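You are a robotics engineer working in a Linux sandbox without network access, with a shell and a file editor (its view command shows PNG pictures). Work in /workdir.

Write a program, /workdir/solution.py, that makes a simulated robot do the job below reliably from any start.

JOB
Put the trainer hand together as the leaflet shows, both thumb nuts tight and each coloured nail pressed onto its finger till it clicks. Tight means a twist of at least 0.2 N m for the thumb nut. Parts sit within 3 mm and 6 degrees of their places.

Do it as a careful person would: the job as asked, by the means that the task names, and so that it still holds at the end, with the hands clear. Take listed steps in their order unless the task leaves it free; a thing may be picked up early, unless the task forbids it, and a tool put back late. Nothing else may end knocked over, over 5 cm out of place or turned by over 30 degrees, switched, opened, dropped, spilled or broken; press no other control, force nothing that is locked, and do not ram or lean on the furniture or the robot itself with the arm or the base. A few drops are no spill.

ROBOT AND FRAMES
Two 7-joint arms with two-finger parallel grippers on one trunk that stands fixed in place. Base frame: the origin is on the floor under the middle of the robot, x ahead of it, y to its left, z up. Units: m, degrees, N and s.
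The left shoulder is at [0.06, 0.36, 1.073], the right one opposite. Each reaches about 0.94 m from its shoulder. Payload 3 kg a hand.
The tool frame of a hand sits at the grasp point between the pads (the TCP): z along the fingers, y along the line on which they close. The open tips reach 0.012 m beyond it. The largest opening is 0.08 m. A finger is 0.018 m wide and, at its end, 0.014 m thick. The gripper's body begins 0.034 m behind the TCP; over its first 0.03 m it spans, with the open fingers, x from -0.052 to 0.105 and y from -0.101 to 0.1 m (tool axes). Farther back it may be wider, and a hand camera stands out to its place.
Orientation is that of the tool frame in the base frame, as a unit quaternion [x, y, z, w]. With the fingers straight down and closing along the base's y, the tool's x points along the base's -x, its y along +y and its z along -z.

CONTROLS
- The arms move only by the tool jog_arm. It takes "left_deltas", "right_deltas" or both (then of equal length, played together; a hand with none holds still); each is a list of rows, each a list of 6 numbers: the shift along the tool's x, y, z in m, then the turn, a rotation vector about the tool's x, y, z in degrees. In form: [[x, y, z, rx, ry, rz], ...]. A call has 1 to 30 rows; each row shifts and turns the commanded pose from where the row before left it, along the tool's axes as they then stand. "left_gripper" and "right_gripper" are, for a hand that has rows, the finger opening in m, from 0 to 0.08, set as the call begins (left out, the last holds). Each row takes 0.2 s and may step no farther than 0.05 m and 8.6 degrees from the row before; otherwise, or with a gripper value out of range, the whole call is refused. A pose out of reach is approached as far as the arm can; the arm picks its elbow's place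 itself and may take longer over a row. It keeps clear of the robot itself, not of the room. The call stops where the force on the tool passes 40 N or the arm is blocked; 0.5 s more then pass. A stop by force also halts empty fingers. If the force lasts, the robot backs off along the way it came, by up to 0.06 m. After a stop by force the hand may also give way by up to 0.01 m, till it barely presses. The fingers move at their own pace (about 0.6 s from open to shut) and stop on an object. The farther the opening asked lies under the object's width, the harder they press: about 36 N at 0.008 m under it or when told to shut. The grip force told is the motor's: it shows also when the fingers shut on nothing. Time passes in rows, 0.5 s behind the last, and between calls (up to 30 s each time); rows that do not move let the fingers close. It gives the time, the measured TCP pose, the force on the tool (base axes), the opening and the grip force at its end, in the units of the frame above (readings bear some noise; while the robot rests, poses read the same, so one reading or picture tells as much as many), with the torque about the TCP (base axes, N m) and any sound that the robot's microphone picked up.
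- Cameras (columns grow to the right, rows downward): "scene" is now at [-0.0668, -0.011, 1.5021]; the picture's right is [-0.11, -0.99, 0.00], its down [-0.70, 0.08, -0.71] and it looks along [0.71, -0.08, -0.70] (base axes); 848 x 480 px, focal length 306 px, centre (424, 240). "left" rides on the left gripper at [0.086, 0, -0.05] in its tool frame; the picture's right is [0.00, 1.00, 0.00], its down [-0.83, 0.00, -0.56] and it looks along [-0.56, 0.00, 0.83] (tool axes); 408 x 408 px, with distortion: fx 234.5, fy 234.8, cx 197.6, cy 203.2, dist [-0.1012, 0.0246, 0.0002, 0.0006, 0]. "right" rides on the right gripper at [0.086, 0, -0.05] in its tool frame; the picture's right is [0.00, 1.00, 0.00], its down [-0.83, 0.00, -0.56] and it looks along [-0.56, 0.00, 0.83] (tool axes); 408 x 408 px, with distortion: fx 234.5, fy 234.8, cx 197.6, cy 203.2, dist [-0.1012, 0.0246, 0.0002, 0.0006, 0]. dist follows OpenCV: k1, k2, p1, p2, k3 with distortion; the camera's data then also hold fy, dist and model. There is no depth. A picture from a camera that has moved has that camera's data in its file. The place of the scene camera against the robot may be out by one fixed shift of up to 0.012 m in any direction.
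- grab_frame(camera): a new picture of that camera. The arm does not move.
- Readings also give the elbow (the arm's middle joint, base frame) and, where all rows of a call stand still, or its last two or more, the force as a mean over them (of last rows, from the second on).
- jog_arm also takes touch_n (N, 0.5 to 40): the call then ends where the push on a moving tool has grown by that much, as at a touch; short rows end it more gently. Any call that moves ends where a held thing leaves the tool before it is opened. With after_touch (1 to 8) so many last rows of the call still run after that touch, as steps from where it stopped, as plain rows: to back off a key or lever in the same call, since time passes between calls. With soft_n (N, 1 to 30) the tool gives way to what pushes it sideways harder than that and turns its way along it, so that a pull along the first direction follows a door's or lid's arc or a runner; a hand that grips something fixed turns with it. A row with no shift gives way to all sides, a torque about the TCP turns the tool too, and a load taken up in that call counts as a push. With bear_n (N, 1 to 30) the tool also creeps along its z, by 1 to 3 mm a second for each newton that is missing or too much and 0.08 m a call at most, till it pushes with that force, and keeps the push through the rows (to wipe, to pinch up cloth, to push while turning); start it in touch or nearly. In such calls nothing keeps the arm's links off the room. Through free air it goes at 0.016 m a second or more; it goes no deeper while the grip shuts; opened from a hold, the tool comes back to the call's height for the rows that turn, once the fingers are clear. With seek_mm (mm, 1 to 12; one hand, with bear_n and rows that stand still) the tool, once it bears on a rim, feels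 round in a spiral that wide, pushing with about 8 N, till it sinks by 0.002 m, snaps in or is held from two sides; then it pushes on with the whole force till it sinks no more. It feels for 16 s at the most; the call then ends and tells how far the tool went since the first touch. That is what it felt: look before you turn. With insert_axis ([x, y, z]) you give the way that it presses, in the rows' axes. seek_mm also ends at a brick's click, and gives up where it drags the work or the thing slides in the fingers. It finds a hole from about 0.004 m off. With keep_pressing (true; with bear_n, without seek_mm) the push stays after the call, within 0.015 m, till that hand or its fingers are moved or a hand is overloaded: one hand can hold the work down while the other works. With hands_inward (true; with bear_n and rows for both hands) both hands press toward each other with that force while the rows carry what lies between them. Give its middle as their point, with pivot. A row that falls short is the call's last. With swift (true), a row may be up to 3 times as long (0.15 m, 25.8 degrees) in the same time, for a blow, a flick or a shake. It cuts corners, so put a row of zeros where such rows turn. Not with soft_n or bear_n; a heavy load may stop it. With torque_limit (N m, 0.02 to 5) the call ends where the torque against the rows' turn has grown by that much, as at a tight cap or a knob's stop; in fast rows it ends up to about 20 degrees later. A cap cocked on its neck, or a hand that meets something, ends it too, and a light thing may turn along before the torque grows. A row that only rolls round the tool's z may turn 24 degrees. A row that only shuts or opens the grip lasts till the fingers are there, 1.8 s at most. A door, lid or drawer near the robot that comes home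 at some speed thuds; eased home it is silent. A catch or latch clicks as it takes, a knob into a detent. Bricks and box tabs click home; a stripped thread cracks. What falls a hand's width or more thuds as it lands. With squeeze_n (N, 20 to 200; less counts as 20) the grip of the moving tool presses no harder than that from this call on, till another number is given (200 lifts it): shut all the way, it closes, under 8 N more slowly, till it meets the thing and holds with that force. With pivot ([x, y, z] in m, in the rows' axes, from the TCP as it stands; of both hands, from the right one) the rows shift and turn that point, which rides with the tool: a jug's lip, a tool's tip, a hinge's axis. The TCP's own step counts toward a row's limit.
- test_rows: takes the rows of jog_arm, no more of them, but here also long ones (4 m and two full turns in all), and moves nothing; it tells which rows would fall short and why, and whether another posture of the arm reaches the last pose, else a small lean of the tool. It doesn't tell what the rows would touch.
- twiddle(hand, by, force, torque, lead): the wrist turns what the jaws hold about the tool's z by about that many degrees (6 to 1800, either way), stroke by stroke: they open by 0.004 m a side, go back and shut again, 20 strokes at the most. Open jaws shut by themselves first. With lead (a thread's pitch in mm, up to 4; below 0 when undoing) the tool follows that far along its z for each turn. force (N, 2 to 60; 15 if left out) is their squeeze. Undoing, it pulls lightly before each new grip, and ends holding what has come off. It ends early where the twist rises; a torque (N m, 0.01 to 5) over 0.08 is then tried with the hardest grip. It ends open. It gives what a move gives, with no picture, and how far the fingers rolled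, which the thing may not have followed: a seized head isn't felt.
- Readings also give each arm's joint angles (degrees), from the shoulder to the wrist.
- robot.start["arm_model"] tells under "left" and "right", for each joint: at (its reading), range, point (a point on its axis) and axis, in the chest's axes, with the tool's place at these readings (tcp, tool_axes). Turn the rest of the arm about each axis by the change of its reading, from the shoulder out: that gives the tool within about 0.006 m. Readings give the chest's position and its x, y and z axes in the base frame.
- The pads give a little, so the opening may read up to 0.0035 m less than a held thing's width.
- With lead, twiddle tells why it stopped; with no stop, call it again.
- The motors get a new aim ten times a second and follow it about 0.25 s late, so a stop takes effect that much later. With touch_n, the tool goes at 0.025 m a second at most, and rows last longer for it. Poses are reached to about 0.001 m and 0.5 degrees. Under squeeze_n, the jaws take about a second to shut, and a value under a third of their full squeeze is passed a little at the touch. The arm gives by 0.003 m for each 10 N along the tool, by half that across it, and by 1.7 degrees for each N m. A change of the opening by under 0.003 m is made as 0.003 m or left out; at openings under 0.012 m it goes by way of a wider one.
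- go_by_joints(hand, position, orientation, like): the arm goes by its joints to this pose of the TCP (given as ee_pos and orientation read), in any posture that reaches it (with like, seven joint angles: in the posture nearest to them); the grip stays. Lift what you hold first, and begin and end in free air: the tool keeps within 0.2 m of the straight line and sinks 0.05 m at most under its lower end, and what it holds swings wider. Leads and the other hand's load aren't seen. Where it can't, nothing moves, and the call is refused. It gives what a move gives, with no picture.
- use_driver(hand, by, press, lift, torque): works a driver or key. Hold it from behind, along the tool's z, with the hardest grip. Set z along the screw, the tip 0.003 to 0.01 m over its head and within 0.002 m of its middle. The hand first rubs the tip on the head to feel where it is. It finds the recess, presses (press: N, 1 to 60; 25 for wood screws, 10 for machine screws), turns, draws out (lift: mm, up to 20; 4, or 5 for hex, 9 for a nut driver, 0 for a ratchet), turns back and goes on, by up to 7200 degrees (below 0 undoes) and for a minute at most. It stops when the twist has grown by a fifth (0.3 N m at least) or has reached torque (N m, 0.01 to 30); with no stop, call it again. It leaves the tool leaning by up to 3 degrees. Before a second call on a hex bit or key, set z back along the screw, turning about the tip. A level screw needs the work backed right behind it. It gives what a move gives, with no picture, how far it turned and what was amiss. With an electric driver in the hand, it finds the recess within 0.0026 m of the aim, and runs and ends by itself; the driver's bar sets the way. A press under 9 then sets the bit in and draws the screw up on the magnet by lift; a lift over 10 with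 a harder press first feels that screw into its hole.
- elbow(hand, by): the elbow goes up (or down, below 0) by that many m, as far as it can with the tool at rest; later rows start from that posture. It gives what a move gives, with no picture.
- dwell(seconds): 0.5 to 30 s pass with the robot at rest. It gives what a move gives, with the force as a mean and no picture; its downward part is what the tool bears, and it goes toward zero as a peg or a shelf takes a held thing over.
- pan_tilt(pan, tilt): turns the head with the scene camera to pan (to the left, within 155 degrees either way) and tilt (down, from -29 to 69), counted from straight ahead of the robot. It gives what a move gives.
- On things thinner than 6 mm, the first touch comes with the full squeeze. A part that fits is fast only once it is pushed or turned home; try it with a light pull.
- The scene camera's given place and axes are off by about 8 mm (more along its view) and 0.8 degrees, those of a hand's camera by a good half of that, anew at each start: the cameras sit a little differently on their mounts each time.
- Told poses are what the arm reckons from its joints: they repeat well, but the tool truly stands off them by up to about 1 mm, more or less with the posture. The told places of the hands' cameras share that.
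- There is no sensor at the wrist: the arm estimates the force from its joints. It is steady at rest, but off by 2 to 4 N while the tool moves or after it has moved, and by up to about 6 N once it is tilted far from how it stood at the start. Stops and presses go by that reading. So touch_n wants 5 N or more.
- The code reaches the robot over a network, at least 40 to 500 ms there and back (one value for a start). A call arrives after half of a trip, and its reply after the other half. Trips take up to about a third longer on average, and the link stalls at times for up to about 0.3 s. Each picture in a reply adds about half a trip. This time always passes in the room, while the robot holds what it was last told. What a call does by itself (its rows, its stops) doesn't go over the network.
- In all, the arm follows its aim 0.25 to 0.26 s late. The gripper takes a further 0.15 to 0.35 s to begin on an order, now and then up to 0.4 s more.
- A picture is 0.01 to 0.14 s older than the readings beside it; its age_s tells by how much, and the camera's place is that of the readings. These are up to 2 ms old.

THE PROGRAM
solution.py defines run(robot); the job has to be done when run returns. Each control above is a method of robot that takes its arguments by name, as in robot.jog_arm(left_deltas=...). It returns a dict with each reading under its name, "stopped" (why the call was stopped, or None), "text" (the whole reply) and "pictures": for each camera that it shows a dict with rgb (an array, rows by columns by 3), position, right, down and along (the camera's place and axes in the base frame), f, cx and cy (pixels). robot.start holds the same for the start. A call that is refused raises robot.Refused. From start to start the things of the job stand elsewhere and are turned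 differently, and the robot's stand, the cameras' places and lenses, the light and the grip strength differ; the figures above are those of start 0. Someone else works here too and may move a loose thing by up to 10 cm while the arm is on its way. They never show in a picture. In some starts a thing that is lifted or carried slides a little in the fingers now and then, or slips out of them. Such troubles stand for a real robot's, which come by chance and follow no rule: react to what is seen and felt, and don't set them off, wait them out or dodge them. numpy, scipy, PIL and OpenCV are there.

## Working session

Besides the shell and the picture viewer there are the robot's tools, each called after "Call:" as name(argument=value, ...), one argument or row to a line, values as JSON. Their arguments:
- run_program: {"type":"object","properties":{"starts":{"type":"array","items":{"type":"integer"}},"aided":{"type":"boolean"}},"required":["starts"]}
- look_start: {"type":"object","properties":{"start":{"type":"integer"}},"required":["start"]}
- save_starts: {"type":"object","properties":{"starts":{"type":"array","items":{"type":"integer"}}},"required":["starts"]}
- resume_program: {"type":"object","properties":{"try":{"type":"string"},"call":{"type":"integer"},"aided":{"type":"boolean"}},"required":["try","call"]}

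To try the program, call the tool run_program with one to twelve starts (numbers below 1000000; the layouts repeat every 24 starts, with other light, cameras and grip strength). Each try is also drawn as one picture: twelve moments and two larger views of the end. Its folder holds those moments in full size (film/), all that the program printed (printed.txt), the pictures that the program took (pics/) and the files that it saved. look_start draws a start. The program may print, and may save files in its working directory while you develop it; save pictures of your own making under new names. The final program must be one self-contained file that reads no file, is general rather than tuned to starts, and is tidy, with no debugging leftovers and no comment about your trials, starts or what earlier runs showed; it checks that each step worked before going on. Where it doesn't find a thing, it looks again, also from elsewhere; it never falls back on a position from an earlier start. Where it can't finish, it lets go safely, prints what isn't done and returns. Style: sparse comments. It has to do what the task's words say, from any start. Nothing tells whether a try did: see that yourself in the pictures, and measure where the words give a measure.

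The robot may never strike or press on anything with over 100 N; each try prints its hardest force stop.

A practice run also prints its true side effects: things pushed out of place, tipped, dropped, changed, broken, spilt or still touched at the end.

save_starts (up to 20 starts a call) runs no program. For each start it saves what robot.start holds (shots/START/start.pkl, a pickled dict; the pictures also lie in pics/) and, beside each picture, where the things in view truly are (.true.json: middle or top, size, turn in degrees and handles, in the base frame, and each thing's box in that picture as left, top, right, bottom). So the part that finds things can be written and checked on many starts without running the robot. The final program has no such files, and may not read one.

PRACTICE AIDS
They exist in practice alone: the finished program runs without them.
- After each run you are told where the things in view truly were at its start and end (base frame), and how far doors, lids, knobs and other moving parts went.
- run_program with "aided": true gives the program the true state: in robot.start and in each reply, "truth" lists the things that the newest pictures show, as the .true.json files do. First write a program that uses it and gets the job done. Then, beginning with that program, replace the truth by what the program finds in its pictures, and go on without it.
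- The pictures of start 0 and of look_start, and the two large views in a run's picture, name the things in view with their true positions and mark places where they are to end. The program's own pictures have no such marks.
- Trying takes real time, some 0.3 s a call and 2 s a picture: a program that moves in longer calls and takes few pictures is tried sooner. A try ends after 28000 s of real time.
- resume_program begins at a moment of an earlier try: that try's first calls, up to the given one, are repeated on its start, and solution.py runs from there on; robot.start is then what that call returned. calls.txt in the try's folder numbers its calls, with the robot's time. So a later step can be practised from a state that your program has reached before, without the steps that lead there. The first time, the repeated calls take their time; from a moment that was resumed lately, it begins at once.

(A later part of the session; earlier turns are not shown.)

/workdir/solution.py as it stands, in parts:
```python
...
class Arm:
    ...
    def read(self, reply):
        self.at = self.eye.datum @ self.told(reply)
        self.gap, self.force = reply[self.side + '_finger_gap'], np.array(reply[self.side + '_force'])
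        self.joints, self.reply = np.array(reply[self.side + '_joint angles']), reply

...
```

Call:
run_program(
  starts=[156,157,158,159,160,161,162,163,164,165,166,167],
)

```text
start 156: the program ran to its end; ended at 1461 s after 695 calls; force stops 0; side effects: none; picture: runs/059_start156/film.png
truly, at the start (base frame, m): trainer hand base middle [0.747, 0.007, 0.777], turned -92.0 degrees; hand cushion middle [0.823, 0.184, 0.76], turned -90.0 degrees; trainer palm middle [0.822, 0.273, 0.766], turned -90.0 degrees; trainer hand back middle [0.822, 0.374, 0.76], turned -90.0 degrees; wrist cuff middle [0.683, 0.42, 0.755], turned 66.0 degrees; trainer thumb middle [0.661, -0.222, 0.748], turned -178.0 degrees; trainer medium finger middle [0.817, -0.211, 0.763], turned -92.0 degrees; trainer long finger middle [0.861, -0.357, 0.76], turned -92.0 degrees; trainer medium finger middle [0.811, -0.411, 0.763], turned -92.0 degrees; trainer short finger middle [0.809, -0.278, 0.763], turned 130.0 degrees; thumb nut middle [0.679, 0.328, 0.755], turned -91.0 degrees; thumb nut middle [0.671, 0.197, 0.755], turned 108.0 degrees; purple trainer nail middle [0.705, -0.308, 0.763], turned -92.0 degrees; red trainer nail middle [0.702, -0.408, 0.763], turned -92.0 degrees; teal trainer nail middle [0.708, -0.208, 0.763], turned -92.0 degrees; yellow trainer nail middle [0.707, -0.258, 0.763], turned -92.0 degrees
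truly, at the end (base frame, m): trainer hand base middle [0.673, 0.027, 0.777], turned -92.0 degrees; hand cushion middle [0.723, 0.013, 0.759], turned -92.0 degrees; trainer palm middle [0.722, 0.018, 0.775], turned -92.0 degrees; trainer hand back middle [0.723, 0.019, 0.791], turned -92.0 degrees; wrist cuff middle [0.761, 0.013, 0.791], turned -92.0 degrees; trainer thumb middle [0.696, 0.086, 0.781], turned -151.0 degrees; trainer medium finger middle [0.639, 0.061, 0.781], turned -112.0 degrees; trainer long finger middle [0.63, 0.033, 0.781], turned -100.0 degrees; trainer medium finger middle [0.636, 0.001, 0.781], turned -85.0 degrees; trainer short finger middle [0.644, -0.028, 0.781], turned -69.0 degrees; thumb nut middle [0.704, 0.014, 0.803], turned -135.0 degrees; thumb nut middle [0.76, 0.012, 0.808], turned 56.0 degrees; purple trainer nail middle [0.681, 0.111, 0.788], turned -149.0 degrees; red trainer nail middle [0.606, 0.075, 0.788], turned -114.0 degrees; teal trainer nail middle [0.587, 0.04, 0.788], turned -100.0 degrees; yellow trainer nail middle [0.599, -0.002, 0.788], turned -85.0 degrees
The trainer hand is together.

start 157: the program ran to its end; ended at 1245 s after 681 calls; force stops 0; side effects: none; picture: runs/059_start157/film.png
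truly, at the start (base frame, m): trainer hand base middle [0.739, 0.034, 0.777], turned -91.0 degrees; hand cushion middle [0.83, 0.218, 0.76], turned -90.0 degrees; trainer palm middle [0.828, 0.307, 0.766], turned -90.0 degrees; trainer hand back middle [0.828, 0.408, 0.76], turned -90.0 degrees; wrist cuff middle [0.657, 0.308, 0.755], turned 163.0 degrees; trainer thumb middle [0.81, -0.31, 0.762], turned -90.0 degrees; trainer medium finger middle [0.851, -0.126, 0.755], turned 34.0 degrees; trainer long finger middle [0.811, -0.21, 0.763], turned -90.0 degrees; trainer medium finger middle [0.652, -0.315, 0.748], turned 177.0 degrees; trainer short finger middle [0.809, -0.26, 0.762], turned -90.0 degrees; thumb nut middle [0.653, 0.389, 0.747], turned 162.0 degrees; thumb nut middle [0.737, 0.371, 0.755], turned -26.0 degrees; purple trainer nail middle [0.701, -0.26, 0.763], turned -90.0 degrees; red trainer nail middle [0.701, -0.36, 0.763], turned -90.0 degrees; teal trainer nail middle [0.701, -0.16, 0.763], turned -90.0 degrees; yellow trainer nail middle [0.701, -0.21, 0.763], turned -90.0 degrees
truly, at the end (base frame, m): trainer hand base middle [0.674, 0.029, 0.777], turned -91.0 degrees; hand cushion middle [0.724, 0.017, 0.759], turned -92.0 degrees; trainer palm middle [0.723, 0.021, 0.775], turned -90.0 degrees; trainer hand back middle [0.723, 0.021, 0.791], turned -91.0 degrees; wrist cuff middle [0.762, 0.015, 0.791], turned -91.0 degrees; trainer thumb middle [0.695, 0.089, 0.781], turned -153.0 degrees; trainer medium finger middle [0.636, 0.003, 0.781], turned -85.0 degrees; trainer long finger middle [0.63, 0.034, 0.781], turned -99.0 degrees; trainer medium finger middle [0.64, 0.063, 0.781], turned -113.0 degrees; trainer short finger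 middle [0.646, -0.026, 0.781], turned -71.0 degrees; thumb nut middle [0.706, 0.017, 0.803], turned 83.0 degrees; thumb nut middle [0.762, 0.015, 0.808], turned -82.0 degrees; purple trainer nail middle [0.682, 0.115, 0.788], turned -152.0 degrees; red trainer nail middle [0.606, 0.078, 0.788], turned -114.0 degrees; teal trainer nail middle [0.587, 0.041, 0.788], turned -98.0 degrees; yellow trainer nail middle [0.6, 0.0, 0.788], turned -86.0 degrees
The trainer hand is together.

start 158: the program ran to its end; ended at 1228 s after 666 calls; force stops 0; side effects: none; picture: runs/059_start158/film.png
truly, at the start (base frame, m): trainer hand base middle [0.747, -0.119, 0.777], turned -93.0 degrees; hand cushion middle [0.816, 0.077, 0.76], turned -85.0 degrees; trainer palm middle [0.807, 0.166, 0.766], turned -85.0 degrees; trainer hand back middle [0.798, 0.266, 0.76], turned -85.0 degrees; wrist cuff middle [0.661, 0.218, 0.758], turned 108.0 degrees; trainer thumb middle [0.731, -0.463, 0.756], turned 4.0 degrees; trainer medium finger middle [0.759, -0.274, 0.748], turned -75.0 degrees; trainer long finger middle [0.782, -0.371, 0.763], turned -82.0 degrees; trainer medium finger middle [0.803, -0.519, 0.763], turned -82.0 degrees; trainer short finger middle [0.828, -0.417, 0.76], turned 91.0 degrees; thumb nut middle [0.663, 0.309, 0.751], turned -156.0 degrees; thumb nut middle [0.675, 0.106, 0.755], turned -38.0 degrees; purple trainer nail middle [0.681, -0.436, 0.763], turned -82.0 degrees; red trainer nail middle [0.695, -0.535, 0.763], turned -82.0 degrees; teal trainer nail middle [0.667, -0.337, 0.763], turned -82.0 degrees; yellow trainer nail middle [0.674, -0.386, 0.763], turned -82.0 degrees
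truly, at the end (base frame, m): trainer hand base middle [0.672, -0.078, 0.777], turned -93.0 degrees; hand cushion middle [0.723, -0.092, 0.759], turned -93.0 degrees; trainer palm middle [0.721, -0.086, 0.775], turned -93.0 degrees; trainer hand back middle [0.72, -0.086, 0.791], turned -93.0 degrees; wrist cuff middle [0.758, -0.093, 0.791], turned 88.0 degrees; trainer thumb middle [0.696, -0.018, 0.781], turned -154.0 degrees; trainer medium finger middle [0.639, -0.042, 0.781], turned -113.0 degrees; trainer long finger middle [0.629, -0.07, 0.781], turned -100.0 degrees; trainer medium finger middle [0.634, -0.103, 0.781], turned -85.0 degrees; trainer short finger middle [0.643, -0.131, 0.781], turned -71.0 degrees; thumb nut middle [0.759, -0.094, 0.808], turned 72.0 degrees; thumb nut middle [0.703, -0.091, 0.803], turned -62.0 degrees; purple trainer nail middle [0.683, 0.008, 0.788], turned -152.0 degrees; red trainer nail middle [0.606, -0.027, 0.788], turned -117.0 degrees; teal trainer nail middle [0.587, -0.063, 0.788], turned -99.0 degrees; yellow trainer nail middle [0.598, -0.106, 0.788], turned -86.0 degrees
The trainer hand is together.

start 159: the program ran to its end; ended at 1537 s after 771 calls; force stops 0; side effects: none; picture: runs/059_start159/film.png
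truly, at the start (base frame, m): trainer hand base middle [0.782, -0.001, 0.777], turned -90.0 degrees; hand cushion middle [0.8, 0.172, 0.76], turned -91.0 degrees; trainer palm middle [0.801, 0.261, 0.766], turned -91.0 degrees; trainer hand back middle [0.803, 0.362, 0.76], turned -91.0 degrees; wrist cuff middle [0.667, 0.413, 0.755], turned -154.0 degrees; trainer thumb middle [0.725, -0.348, 0.762], turned -86.0 degrees; trainer medium finger middle [0.695, -0.181, 0.762], turned 57.0 degrees; trainer long finger middle [0.72, -0.249, 0.763], turned -86.0 degrees; trainer medium finger middle [0.729, -0.398, 0.763], turned -86.0 degrees; trainer short finger middle [0.722, -0.298, 0.762], turned -86.0 degrees; thumb nut middle [0.665, 0.165, 0.755], turned -21.0 degrees; thumb nut middle [0.683, 0.329, 0.755], turned -49.0 degrees; purple trainer nail middle [0.614, -0.306, 0.763], turned -86.0 degrees; red trainer nail middle [0.62, -0.405, 0.763], turned -86.0 degrees; teal trainer nail middle [0.607, -0.206, 0.763], turned -86.0 degrees; yellow trainer nail middle [0.611, -0.256, 0.763], turned -86.0 degrees
truly, at the end (base frame, m): trainer hand base middle [0.673, -0.004, 0.777], turned -91.0 degrees; hand cushion middle [0.723, -0.016, 0.759], turned -91.0 degrees; trainer palm middle [0.723, -0.011, 0.775], turned -91.0 degrees; trainer hand back middle [0.723, -0.011, 0.791], turned -92.0 degrees; wrist cuff middle [0.761, -0.018, 0.791], turned 89.0 degrees; trainer thumb middle [0.695, 0.057, 0.781], turned -152.0 degrees; trainer medium finger middle [0.639, 0.032, 0.781], turned -113.0 degrees; trainer long finger middle [0.63, 0.002, 0.781], turned -98.0 degrees; trainer medium finger middle [0.636, -0.03, 0.781], turned -83.0 degrees; trainer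 short finger middle [0.645, -0.058, 0.781], turned -69.0 degrees; thumb nut middle [0.761, -0.017, 0.808], turned -44.0 degrees; thumb nut middle [0.705, -0.016, 0.803], turned -100.0 degrees; purple trainer nail middle [0.681, 0.083, 0.788], turned -153.0 degrees; red trainer nail middle [0.606, 0.045, 0.788], turned -112.0 degrees; teal trainer nail middle [0.587, 0.008, 0.788], turned -99.0 degrees; yellow trainer nail middle [0.6, -0.034, 0.788], turned -84.0 degrees
the part slipped out of the grip
The trainer hand is together.

start 160: the program ran to its end; ended at 1303 s after 682 calls; force stops 1, the hardest at 40 N; side effects: none; picture: runs/059_start160/film.png
truly, at the start (base frame, m): trainer hand base middle [0.748, -0.017, 0.777], turned -95.0 degrees; hand cushion middle [0.83, 0.161, 0.76], turned -92.0 degrees; trainer palm middle [0.831, 0.25, 0.766], turned -92.0 degrees; trainer hand back middle [0.835, 0.351, 0.76], turned -92.0 degrees; wrist cuff middle [0.659, 0.278, 0.755], turned 7.0 degrees; trainer thumb middle [0.831, -0.347, 0.762], turned -86.0 degrees; trainer medium finger middle [0.728, -0.138, 0.747], turned -94.0 degrees; trainer long finger middle [0.811, -0.26, 0.763], turned -90.0 degrees; trainer medium finger middle [0.81, -0.41, 0.763], turned -90.0 degrees; trainer short finger middle [0.638, -0.259, 0.752], turned 124.0 degrees; thumb nut middle [0.675, 0.227, 0.755], turned 48.0 degrees; thumb nut middle [0.666, 0.398, 0.75], turned 154.0 degrees; purple trainer nail middle [0.701, -0.31, 0.763], turned -90.0 degrees; red trainer nail middle [0.701, -0.41, 0.763], turned -90.0 degrees; teal trainer nail middle [0.701, -0.21, 0.763], turned -90.0 degrees; yellow trainer nail middle [0.701, -0.26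, 0.763], turned -90.0 degrees
truly, at the end (base frame, m): trainer hand base middle [0.679, -0.005, 0.777], turned -95.0 degrees; hand cushion middle [0.728, -0.021, 0.759], turned -96.0 degrees; trainer palm middle [0.728, -0.016, 0.775], turned -95.0 degrees; trainer hand back middle [0.727, -0.016, 0.791], turned -94.0 degrees; wrist cuff middle [0.765, -0.025, 0.791], turned 85.0 degrees; trainer thumb middle [0.705, 0.053, 0.781], turned -155.0 degrees; trainer medium finger middle [0.64, -0.029, 0.781], turned -88.0 degrees; trainer long finger middle [0.636, 0.003, 0.781], turned -102.0 degrees; trainer medium finger middle [0.648, 0.033, 0.781], turned -116.0 degrees; trainer short finger middle [0.648, -0.057, 0.781], turned -73.0 degrees; thumb nut middle [0.71, -0.02, 0.803], turned 10.0 degrees; thumb nut middle [0.765, -0.024, 0.808], turned -70.0 degrees; purple trainer nail middle [0.693, 0.08, 0.788], turned -154.0 degrees; red trainer nail middle [0.615, 0.049, 0.788], turned -118.0 degrees; teal trainer nail middle [0.594, 0.012, 0.788], turned -100.0 degrees; yellow trainer nail middle [0.604, -0.03, 0.788], turned -89.0 degrees
truly, parts that move: pink mailer front wall turns from 90 (shut) to 0 (open) degrees: 0 at the start, 0 to 0 on the way, 0 at the end; pink mailer right front ear turns from 90 (shut) to 0 (open) degrees: -0 at the start, -0 to -0 on the way, -0 at the end
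The trainer hand is together.

start 161: the program ran to its end; ended at 1778 s after 714 calls; force stops 0; side effects: none; picture: runs/059_start161/film.png
truly, at the start (base frame, m): trainer hand base middle [0.758, 0.087, 0.777], turned 91.0 degrees; hand cushion middle [0.834, 0.286, 0.76], turned -82.0 degrees; trainer palm middle [0.82, 0.374, 0.766], turned -82.0 degrees; trainer hand back middle [0.805, 0.474, 0.76], turned -82.0 degrees; wrist cuff middle [0.692, 0.51, 0.755], turned -111.0 degrees; trainer thumb middle [0.782, -0.25, 0.758], turned -178.0 degrees; trainer medium finger middle [0.914, -0.217, 0.753], turned 102.0 degrees; trainer long finger middle [0.77, -0.156, 0.76], turned 134.0 degrees; trainer medium finger middle [0.814, -0.317, 0.763], turned -87.0 degrees; trainer short finger middle [0.652, -0.281, 0.748], turned -161.0 degrees; thumb nut middle [0.668, 0.315, 0.755], turned -43.0 degrees; thumb nut middle [0.665, 0.252, 0.749], turned -175.0 degrees; purple trainer nail middle [0.7, -0.222, 0.763], turned -87.0 degrees; red trainer nail middle [0.705, -0.322, 0.763], turned -87.0 degrees; teal trainer nail middle [0.696, -0.122, 0.763], turned -87.0 degrees; yellow trainer nail middle [0.698, -0.172, 0.763], turned -87.0 degrees
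truly, at the end (base frame, m): trainer hand base middle [0.671, 0.025, 0.777], turned 92.0 degrees; hand cushion middle [0.62, 0.035, 0.759], turned 92.0 degrees; trainer palm middle [0.622, 0.031, 0.775], turned 92.0 degrees; trainer hand back middle [0.621, 0.03, 0.791], turned 92.0 degrees; wrist cuff middle [0.582, 0.033, 0.791], turned -88.0 degrees; trainer thumb middle [0.652, -0.035, 0.781], turned 31.0 degrees; trainer medium finger middle [0.706, 0.054, 0.781], turned 99.0 degrees; trainer long finger middle [0.714, 0.023, 0.781], turned 85.0 degrees; trainer medium finger middle [0.707, -0.008, 0.781], turned 71.0 degrees; trainer short finger middle [0.696, 0.082, 0.781], turned 112.0 degrees; thumb nut middle [0.583, 0.034, 0.808], turned -107.0 degrees; thumb nut middle [0.639, 0.036, 0.803], turned 114.0 degrees; purple trainer nail middle [0.667, -0.06, 0.788], turned 34.0 degrees; red trainer nail middle [0.741, -0.02, 0.788], turned 73.0 degrees; teal trainer nail middle [0.758, 0.019, 0.788], turned 87.0 degrees; yellow trainer nail middle [0.742, 0.06, 0.788], turned 102.0 degrees
the jaws shut badly on the thumb
The trainer hand is together.

start 162: the program ran to its end; ended at 1233 s after 685 calls; force stops 0; side effects: none; picture: runs/059_start162/film.png
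truly, at the start (base frame, m): trainer hand base middle [0.763, -0.021, 0.777], turned -88.0 degrees; hand cushion middle [0.838, 0.214, 0.76], turned -87.0 degrees; trainer palm middle [0.831, 0.303, 0.766], turned -87.0 degrees; trainer hand back middle [0.825, 0.404, 0.76], turned -87.0 degrees; wrist cuff middle [0.696, 0.37, 0.758], turned 38.0 degrees; trainer thumb middle [0.81, -0.36, 0.762], turned -90.0 degrees; trainer medium finger middle [0.833, -0.13, 0.748], turned -90.0 degrees; trainer long finger middle [0.811, -0.26, 0.763], turned -90.0 degrees; trainer medium finger middle [0.803, -0.4, 0.763], turned 95.0 degrees; trainer short finger middle [0.647, -0.29, 0.748], turned 170.0 degrees; thumb nut middle [0.664, 0.222, 0.75], turned -8.0 degrees; thumb nut middle [0.68, 0.299, 0.755], turned -87.0 degrees; purple trainer nail middle [0.701, -0.31, 0.763], turned -90.0 degrees; red trainer nail middle [0.701, -0.41, 0.763], turned -90.0 degrees; teal trainer nail middle [0.701, -0.21, 0.763], turned -90.0 degrees; yellow trainer nail middle [0.701, -0.26, 0.763], turned -90.0 degrees
truly, at the end (base frame, m): trainer hand base middle [0.67, 0.022, 0.777], turned -88.0 degrees; hand cushion middle [0.722, 0.013, 0.759], turned -88.0 degrees; trainer palm middle [0.72, 0.018, 0.775], turned -89.0 degrees; trainer hand back middle [0.72, 0.017, 0.791], turned -87.0 degrees; wrist cuff middle [0.759, 0.014, 0.791], turned 93.0 degrees; trainer thumb middle [0.689, 0.083, 0.781], turned -147.0 degrees; trainer medium finger middle [0.635, 0.056, 0.781], turned -109.0 degrees; trainer long finger middle [0.627, 0.026, 0.781], turned -95.0 degrees; trainer medium finger middle [0.635, -0.006, 0.781], turned -79.0 degrees; trainer short finger middle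 [0.645, -0.033, 0.781], turned -67.0 degrees; thumb nut middle [0.759, 0.014, 0.808], turned 55.0 degrees; thumb nut middle [0.703, 0.012, 0.803], turned -146.0 degrees; purple trainer nail middle [0.673, 0.108, 0.788], turned -144.0 degrees; red trainer nail middle [0.6, 0.067, 0.788], turned -106.0 degrees; teal trainer nail middle [0.584, 0.03, 0.788], turned -95.0 degrees; yellow trainer nail middle [0.599, -0.012, 0.788], turned -83.0 degrees
the index finger has moved
The trainer hand is together.

start 163: the program ran to its end; ended at 1592 s after 793 calls; force stops 0; side effects: none; picture: runs/059_start163/film.png
truly, at the start (base frame, m): trainer hand base middle [0.778, -0.013, 0.777], turned 6.0 degrees; hand cushion middle [0.83, 0.168, 0.76], turned -90.0 degrees; trainer palm middle [0.828, 0.257, 0.766], turned -90.0 degrees; trainer hand back middle [0.828, 0.358, 0.76], turned -90.0 degrees; wrist cuff middle [0.619, 0.17, 0.75], turned -94.0 degrees; trainer thumb middle [0.805, -0.344, 0.762], turned -87.0 degrees; trainer medium finger middle [0.797, -0.195, 0.763], turned -87.0 degrees; trainer long finger middle [0.626, -0.396, 0.747], turned -1.0 degrees; trainer medium finger middle [0.837, -0.402, 0.761], turned 97.0 degrees; trainer short finger middle [0.848, -0.25, 0.759], turned -58.0 degrees; thumb nut middle [0.687, 0.42, 0.747], turned 122.0 degrees; thumb nut middle [0.729, 0.164, 0.755], turned 75.0 degrees; purple trainer nail middle [0.694, -0.301, 0.763], turned -87.0 degrees; red trainer nail middle [0.7, -0.4, 0.763], turned -87.0 degrees; teal trainer nail middle [0.688, -0.201, 0.763], turned -87.0 degrees; yellow trainer nail middle [0.691, -0.251, 0.763], turned -87.0 degrees
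truly, at the end (base frame, m): trainer hand base middle [0.721, -0.031, 0.777], turned 6.0 degrees; hand cushion middle [0.727, 0.02, 0.759], turned 7.0 degrees; trainer palm middle [0.722, 0.019, 0.775], turned 7.0 degrees; trainer hand back middle [0.723, 0.018, 0.791], turned 6.0 degrees; wrist cuff middle [0.724, 0.058, 0.791], turned 6.0 degrees; trainer thumb middle [0.66, -0.017, 0.781], turned -54.0 degrees; trainer medium finger middle [0.691, -0.069, 0.781], turned -15.0 degrees; trainer long finger middle [0.722, -0.074, 0.781], turned -1.0 degrees; trainer medium finger middle [0.753, -0.064, 0.781], turned 14.0 degrees; trainer short finger middle [0.779, -0.051, 0.781], turned 26.0 degrees; thumb nut middle [0.723, 0.058, 0.808], turned 86.0 degrees; thumb nut middle [0.729, 0.002, 0.803], turned 74.0 degrees; purple trainer nail middle [0.636, -0.034, 0.788], turned -53.0 degrees; red trainer nail middle [0.682, -0.104, 0.788], turned -15.0 degrees; teal trainer nail middle [0.721, -0.118, 0.788], turned -1.0 degrees; yellow trainer nail middle [0.761, -0.099, 0.788], turned 13.0 degrees
The trainer hand is together.

start 164: the program ran to its end; ended at 1364 s after 756 calls; force stops 0; side effects: none; picture: runs/059_start164/film.png
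truly, at the start (base frame, m): trainer hand base middle [0.769, -0.083, 0.777], turned -78.0 degrees; hand cushion middle [0.821, 0.16, 0.76], turned -87.0 degrees; trainer palm middle [0.814, 0.249, 0.766], turned -87.0 degrees; trainer hand back middle [0.808, 0.35, 0.76], turned -87.0 degrees; wrist cuff middle [0.653, 0.134, 0.755], turned 35.0 degrees; trainer thumb middle [0.857, -0.459, 0.759], turned -77.0 degrees; trainer medium finger middle [0.808, -0.262, 0.763], turned -92.0 degrees; trainer long finger middle [0.807, -0.312, 0.763], turned -92.0 degrees; trainer medium finger middle [0.64, -0.277, 0.748], turned 24.0 degrees; trainer short finger middle [0.804, -0.362, 0.762], turned -92.0 degrees; thumb nut middle [0.652, 0.285, 0.755], turned -42.0 degrees; thumb nut middle [0.724, 0.187, 0.755], turned -108.0 degrees; purple trainer nail middle [0.696, -0.359, 0.763], turned -92.0 degrees; red trainer nail middle [0.693, -0.459, 0.763], turned -92.0 degrees; teal trainer nail middle [0.7, -0.259, 0.763], turned -92.0 degrees; yellow trainer nail middle [0.698, -0.309, 0.763], turned -92.0 degrees
truly, at the end (base frame, m): trainer hand base middle [0.687, -0.062, 0.777], turned -78.0 degrees; hand cushion middle [0.738, -0.063, 0.759], turned -77.0 degrees; trainer palm middle [0.736, -0.058, 0.775], turned -78.0 degrees; trainer hand back middle [0.736, -0.058, 0.791], turned -78.0 degrees; wrist cuff middle [0.775, -0.055, 0.791], turned -77.0 degrees; trainer thumb middle [0.695, 0.001, 0.781], turned -138.0 degrees; trainer medium finger middle [0.657, -0.096, 0.781], turned -70.0 degrees; trainer long finger middle [0.643, -0.067, 0.781], turned -83.0 degrees; trainer medium finger middle [0.645, -0.036, 0.781], turned -98.0 degrees; trainer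 short finger middle [0.672, -0.122, 0.781], turned -54.0 degrees; thumb nut middle [0.72, -0.067, 0.803], turned -74.0 degrees; thumb nut middle [0.775, -0.055, 0.808], turned -161.0 degrees; purple trainer nail middle [0.675, 0.023, 0.788], turned -141.0 degrees; red trainer nail middle [0.609, -0.031, 0.788], turned -97.0 degrees; teal trainer nail middle [0.6, -0.071, 0.788], turned -85.0 degrees; yellow trainer nail middle [0.623, -0.109, 0.788], turned -67.0 degrees
truly, parts that move: pink mailer right front ear turns from 90 (shut) to 0 (open) degrees: -0 at the start, -0 to -0 on the way, -0 at the end; pink mailer front wall turns from 90 (shut) to 0 (open) degrees: 0 at the start, 0 to 0 on the way, 0 at the end; pink mailer left front ear turns from 90 (shut) to 0 (open) degrees: -0 at the start, -0 to -0 on the way, -0 at the end; nail bar stool seat turns from 0 (shut) to 360 (open) degrees: 0 at the start, 0 to 0 on the way, 0 at the end
the part slipped out of the grip
the part slipped out of the grip
the part slipped out of the grip
The trainer hand is together.

start 165: the program ran to its end; ended at 1399 s after 752 calls; force stops 0; side effects: none; picture: runs/059_start165/film.png
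truly, at the start (base frame, m): trainer hand base middle [0.742, 0.026, 0.777], turned -91.0 degrees; hand cushion middle [0.83, 0.218, 0.76], turned -90.0 degrees; trainer palm middle [0.828, 0.307, 0.766], turned -90.0 degrees; trainer hand back middle [0.828, 0.408, 0.76], turned -90.0 degrees; wrist cuff middle [0.727, 0.428, 0.758], turned -17.0 degrees; trainer thumb middle [0.638, -0.286, 0.748], turned -154.0 degrees; trainer medium finger middle [0.71, -0.106, 0.749], turned 176.0 degrees; trainer long finger middle [0.789, -0.229, 0.762], turned 77.0 degrees; trainer medium finger middle [0.8, -0.366, 0.763], turned -94.0 degrees; trainer short finger middle [0.79, -0.296, 0.763], turned 132.0 degrees; thumb nut middle [0.675, 0.291, 0.755], turned 113.0 degrees; thumb nut middle [0.652, 0.401, 0.747], turned 9.0 degrees; purple trainer nail middle [0.698, -0.259, 0.763], turned -94.0 degrees; red trainer nail middle [0.691, -0.359, 0.763], turned -94.0 degrees; teal trainer nail middle [0.704, -0.16, 0.763], turned -94.0 degrees; yellow trainer nail middle [0.701, -0.21, 0.763], turned -94.0 degrees
truly, at the end (base frame, m): trainer hand base middle [0.67, 0.026, 0.777], turned -91.0 degrees; hand cushion middle [0.721, 0.014, 0.759], turned -91.0 degrees; trainer palm middle [0.72, 0.02, 0.775], turned -90.0 degrees; trainer hand back middle [0.72, 0.02, 0.791], turned -91.0 degrees; wrist cuff middle [0.759, 0.014, 0.791], turned -90.0 degrees; trainer thumb middle [0.692, 0.087, 0.781], turned -151.0 degrees; trainer medium finger middle [0.634, -0.001, 0.781], turned -82.0 degrees; trainer long finger middle [0.627, 0.031, 0.781], turned -97.0 degrees; trainer medium finger middle [0.636, 0.061, 0.781], turned -112.0 degrees; trainer short finger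 middle [0.643, -0.029, 0.781], turned -70.0 degrees; thumb nut middle [0.702, 0.014, 0.803], turned 61.0 degrees; thumb nut middle [0.758, 0.014, 0.808], turned -45.0 degrees; red trainer nail middle [0.603, 0.074, 0.788], turned -110.0 degrees; teal trainer nail middle [0.584, 0.036, 0.788], turned -97.0 degrees; yellow trainer nail middle [0.598, -0.006, 0.788], turned -84.0 degrees; blue trainer nail middle [0.616, -0.038, 0.788], turned -70.0 degrees
truly, parts that move: pink mailer front wall turns from 90 (shut) to 0 (open) degrees: 0 at the start, 0 to 0 on the way, 0 at the end; pink mailer right front ear turns from 90 (shut) to 0 (open) degrees: -0 at the start, -0 to -0 on the way, -0 at the end; pink mailer left front ear turns from 90 (shut) to 0 (open) degrees: -0 at the start, -0 to -0 on the way, -0 at the end
The trainer hand is together.

start 166: the program ran to its end; ended at 1392 s after 730 calls; force stops 0; side effects: none; picture: runs/059_start166/film.png
truly, at the start (base frame, m): trainer hand base middle [0.774, -0.008, 0.777], turned -101.0 degrees; hand cushion middle [0.831, 0.162, 0.76], turned -90.0 degrees; trainer palm middle [0.829, 0.251, 0.766], turned -90.0 degrees; trainer hand back middle [0.83, 0.352, 0.76], turned -90.0 degrees; wrist cuff middle [0.677, 0.407, 0.755], turned -76.0 degrees; trainer thumb middle [0.64, -0.357, 0.748], turned -11.0 degrees; trainer medium finger middle [0.886, -0.338, 0.755], turned -161.0 degrees; trainer long finger middle [0.736, -0.291, 0.756], turned 176.0 degrees; trainer medium finger middle [0.819, -0.379, 0.763], turned -146.0 degrees; trainer short finger middle [0.806, -0.289, 0.762], turned -139.0 degrees; thumb nut middle [0.741, 0.315, 0.755], turned 145.0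 degrees; thumb nut middle [0.693, 0.175, 0.755], turned -63.0 degrees; purple trainer nail middle [0.694, -0.3, 0.763], turned -89.0 degrees; red trainer nail middle [0.695, -0.4, 0.763], turned -89.0 degrees; teal trainer nail middle [0.693, -0.2, 0.763], turned -89.0 degrees; yellow trainer nail middle [0.693, -0.25, 0.763], turned -89.0 degrees
truly, at the end (base frame, m): trainer hand base middle [0.69, -0.013, 0.777], turned -101.0 degrees; hand cushion middle [0.737, -0.034, 0.759], turned -102.0 degrees; trainer palm middle [0.738, -0.029, 0.775], turned -101.0 degrees; trainer hand back middle [0.736, -0.029, 0.791], turned -100.0 degrees; wrist cuff middle [0.775, -0.041, 0.791], turned -100.0 degrees; trainer thumb middle [0.723, 0.041, 0.781], turned -162.0 degrees; trainer medium finger middle [0.65, -0.033, 0.781], turned -94.0 degrees; trainer long finger middle [0.649, -0.001, 0.781], turned -109.0 degrees; trainer medium finger middle [0.663, 0.026, 0.781], turned -122.0 degrees; trainer short finger middle [0.653, -0.062, 0.781], turned -80.0 degrees; thumb nut middle [0.719, -0.031, 0.803], turned 116.0 degrees; thumb nut middle [0.774, -0.042, 0.808], turned -103.0 degrees; purple trainer nail middle [0.714, 0.069, 0.788], turned -162.0 degrees; red trainer nail middle [0.633, 0.045, 0.788], turned -122.0 degrees; teal trainer nail middle [0.608, 0.013, 0.788], turned -110.0 degrees; yellow trainer nail middle [0.613, -0.031, 0.788], turned -93.0 degrees
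the part slipped out of the grip
the rear nut has moved
the part slipped out of the grip
The trainer hand is together.

start 167: the program ran to its end; ended at 1329 s after 689 calls; force stops 0; side effects: none; picture: runs/059_start167/film.png
truly, at the start (base frame, m): trainer hand base middle [0.77, -0.011, 0.777], turned -175.0 degrees; hand cushion middle [0.83, 0.166, 0.76], turned -90.0 degrees; trainer palm middle [0.829, 0.256, 0.766], turned -90.0 degrees; trainer hand back middle [0.829, 0.357, 0.76], turned -90.0 degrees; wrist cuff middle [0.692, 0.322, 0.758], turned -60.0 degrees; trainer thumb middle [0.748, -0.383, 0.762], turned -82.0 degrees; trainer medium finger middle [0.696, -0.163, 0.748], turned -49.0 degrees; trainer long finger middle [0.736, -0.284, 0.763], turned -82.0 degrees; trainer medium finger middle [0.796, -0.414, 0.76], turned -80.0 degrees; trainer short finger middle [0.742, -0.334, 0.762], turned -82.0 degrees; thumb nut middle [0.666, 0.421, 0.747], turned 93.0 degrees; thumb nut middle [0.68, 0.155, 0.755], turned -157.0 degrees; purple trainer nail middle [0.635, -0.349, 0.763], turned -82.0 degrees; red trainer nail middle [0.648, -0.448, 0.763], turned -82.0 degrees; teal trainer nail middle [0.621, -0.25, 0.763], turned -82.0 degrees; yellow trainer nail middle [0.628, -0.299, 0.763], turned -82.0 degrees
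truly, at the end (base frame, m): trainer hand base middle [0.676, 0.0, 0.777], turned -175.0 degrees; hand cushion middle [0.667, -0.051, 0.759], turned -175.0 degrees; trainer palm middle [0.673, -0.048, 0.775], turned -175.0 degrees; trainer hand back middle [0.674, -0.049, 0.791], turned -175.0 degrees; wrist cuff middle [0.672, -0.088, 0.791], turned -175.0 degrees; trainer thumb middle [0.737, -0.015, 0.781], turned 124.0 degrees; trainer medium finger middle [0.706, 0.039, 0.781], turned 163.0 degrees; trainer long finger middle [0.676, 0.045, 0.781], turned 177.0 degrees; trainer medium finger middle [0.645, 0.036, 0.781], turned -169.0 degrees; trainer short finger middle [0.618, 0.023, 0.781], turned -155.0 degrees; thumb nut middle [0.671, -0.088, 0.808], turned 37.0 degrees; thumb nut middle [0.666, -0.033, 0.803], turned 159.0 degrees; purple trainer nail middle [0.761, 0.002, 0.788], turned 127.0 degrees; red trainer nail middle [0.717, 0.074, 0.788], turned 165.0 degrees; teal trainer nail middle [0.678, 0.088, 0.788], turned 180.0 degrees; yellow trainer nail middle [0.638, 0.072, 0.788], turned -169.0 degrees
The trainer hand is together.
```

```bash
cd /workdir && md5sum solution.py tmp/solution_057.py && wc -l solution.py && python3 -c "import ast;ast.parse(open('solution.py').read());print('ok')" && grep -n -i -E "open\(|truth|pickle|imwrite|\.save\(|debug|start [0-9]|trial" solution.py | head; grep -n "^import\|^from" solution.py; tail -70 solution.py
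```

```text
8f1426f33dd169d0638e7a24c0facc35  solution.py
8f1426f33dd169d0638e7a24c0facc35  tmp/solution_057.py
2108 solution.py
ok
2:import copy
3:import functools
4:import itertools
5:from dataclasses import dataclass
7:import cv2
8:import numpy as np
9:from scipy import ndimage
10:from scipy.optimize import linear_sum_assignment
11:from scipy.spatial import ConvexHull
12:from scipy.spatial.transform import Rotation
            self.travel(arm, backed_off(T, 0.028), hold.opening)
            self.grasp(hold, T)
            arm.go(pose(shift) @ T, step=0.008, touch_n=25)
            scene.base = pose((arm.at[:3, 3] - T[:3, 3]) * (1, 1, 0)) @ scene.base
            self.let_go(arm, hold.opening)
            self.check_base(arm)
        return True

    def draw_base_near(self):
        for _ in range(4):
            try:
                if not self.slide_base(base_shift(self.scene, self.arms)):
                    return
            except Trouble as trouble:
                print(trouble)
                self.recover()
                self.gauge = None

    def do_step(self, parts):
        """Mounts the parts of one of the leaflet's steps; tells whether all are in place."""
        for _ in range(3):
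            for part in parts:
                try:
                    if not part.mounted:
                        self.mount(part)
                except Lost as loss:
                    print(loss)
            for part in parts:
                try:
                    if part.mounted and (part.is_finger or part.is_nail):
                        self.review(part)
                except Trouble as trouble:
                    print(trouble)
                    self.recover()
            if all(part.mounted for part in parts):
                return True
        return False

    def assemble(self):
        self.survey()
        self.draw_base_near()
        for step in self.scene.steps:
            if not self.do_step(step):
                return
        for nail in self.scene.steps[-1]:
            self.review(nail.host)

    def leave(self):
        """Sets down what is still held and takes both hands away."""
        for arm in self.arms:
            try:
                if arm.load:
                    opening = arm.load.width + 0.008
                    self.lower(arm, raised(arm.aim, TABLE - arm.aim[2, 3]), step=0.005)
                    self.let_go(arm, opening)
                self.travel(arm, arm.home, alone=False)
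            except Trouble as trouble:
                print(trouble)
                arm.go(raised(arm.aim, 0.08), step=0.02)


def run(robot):
    job = Job(robot)
    try:
        job.assemble()
    except Exception as reason:
        print('Stopped:', repr(reason))
    job.leave()
    left = [part.name for part in job.scene.parts if not part.mounted]
    print('Not done: ' + ', '.join(left) if left else 'The trainer hand is together.')
```

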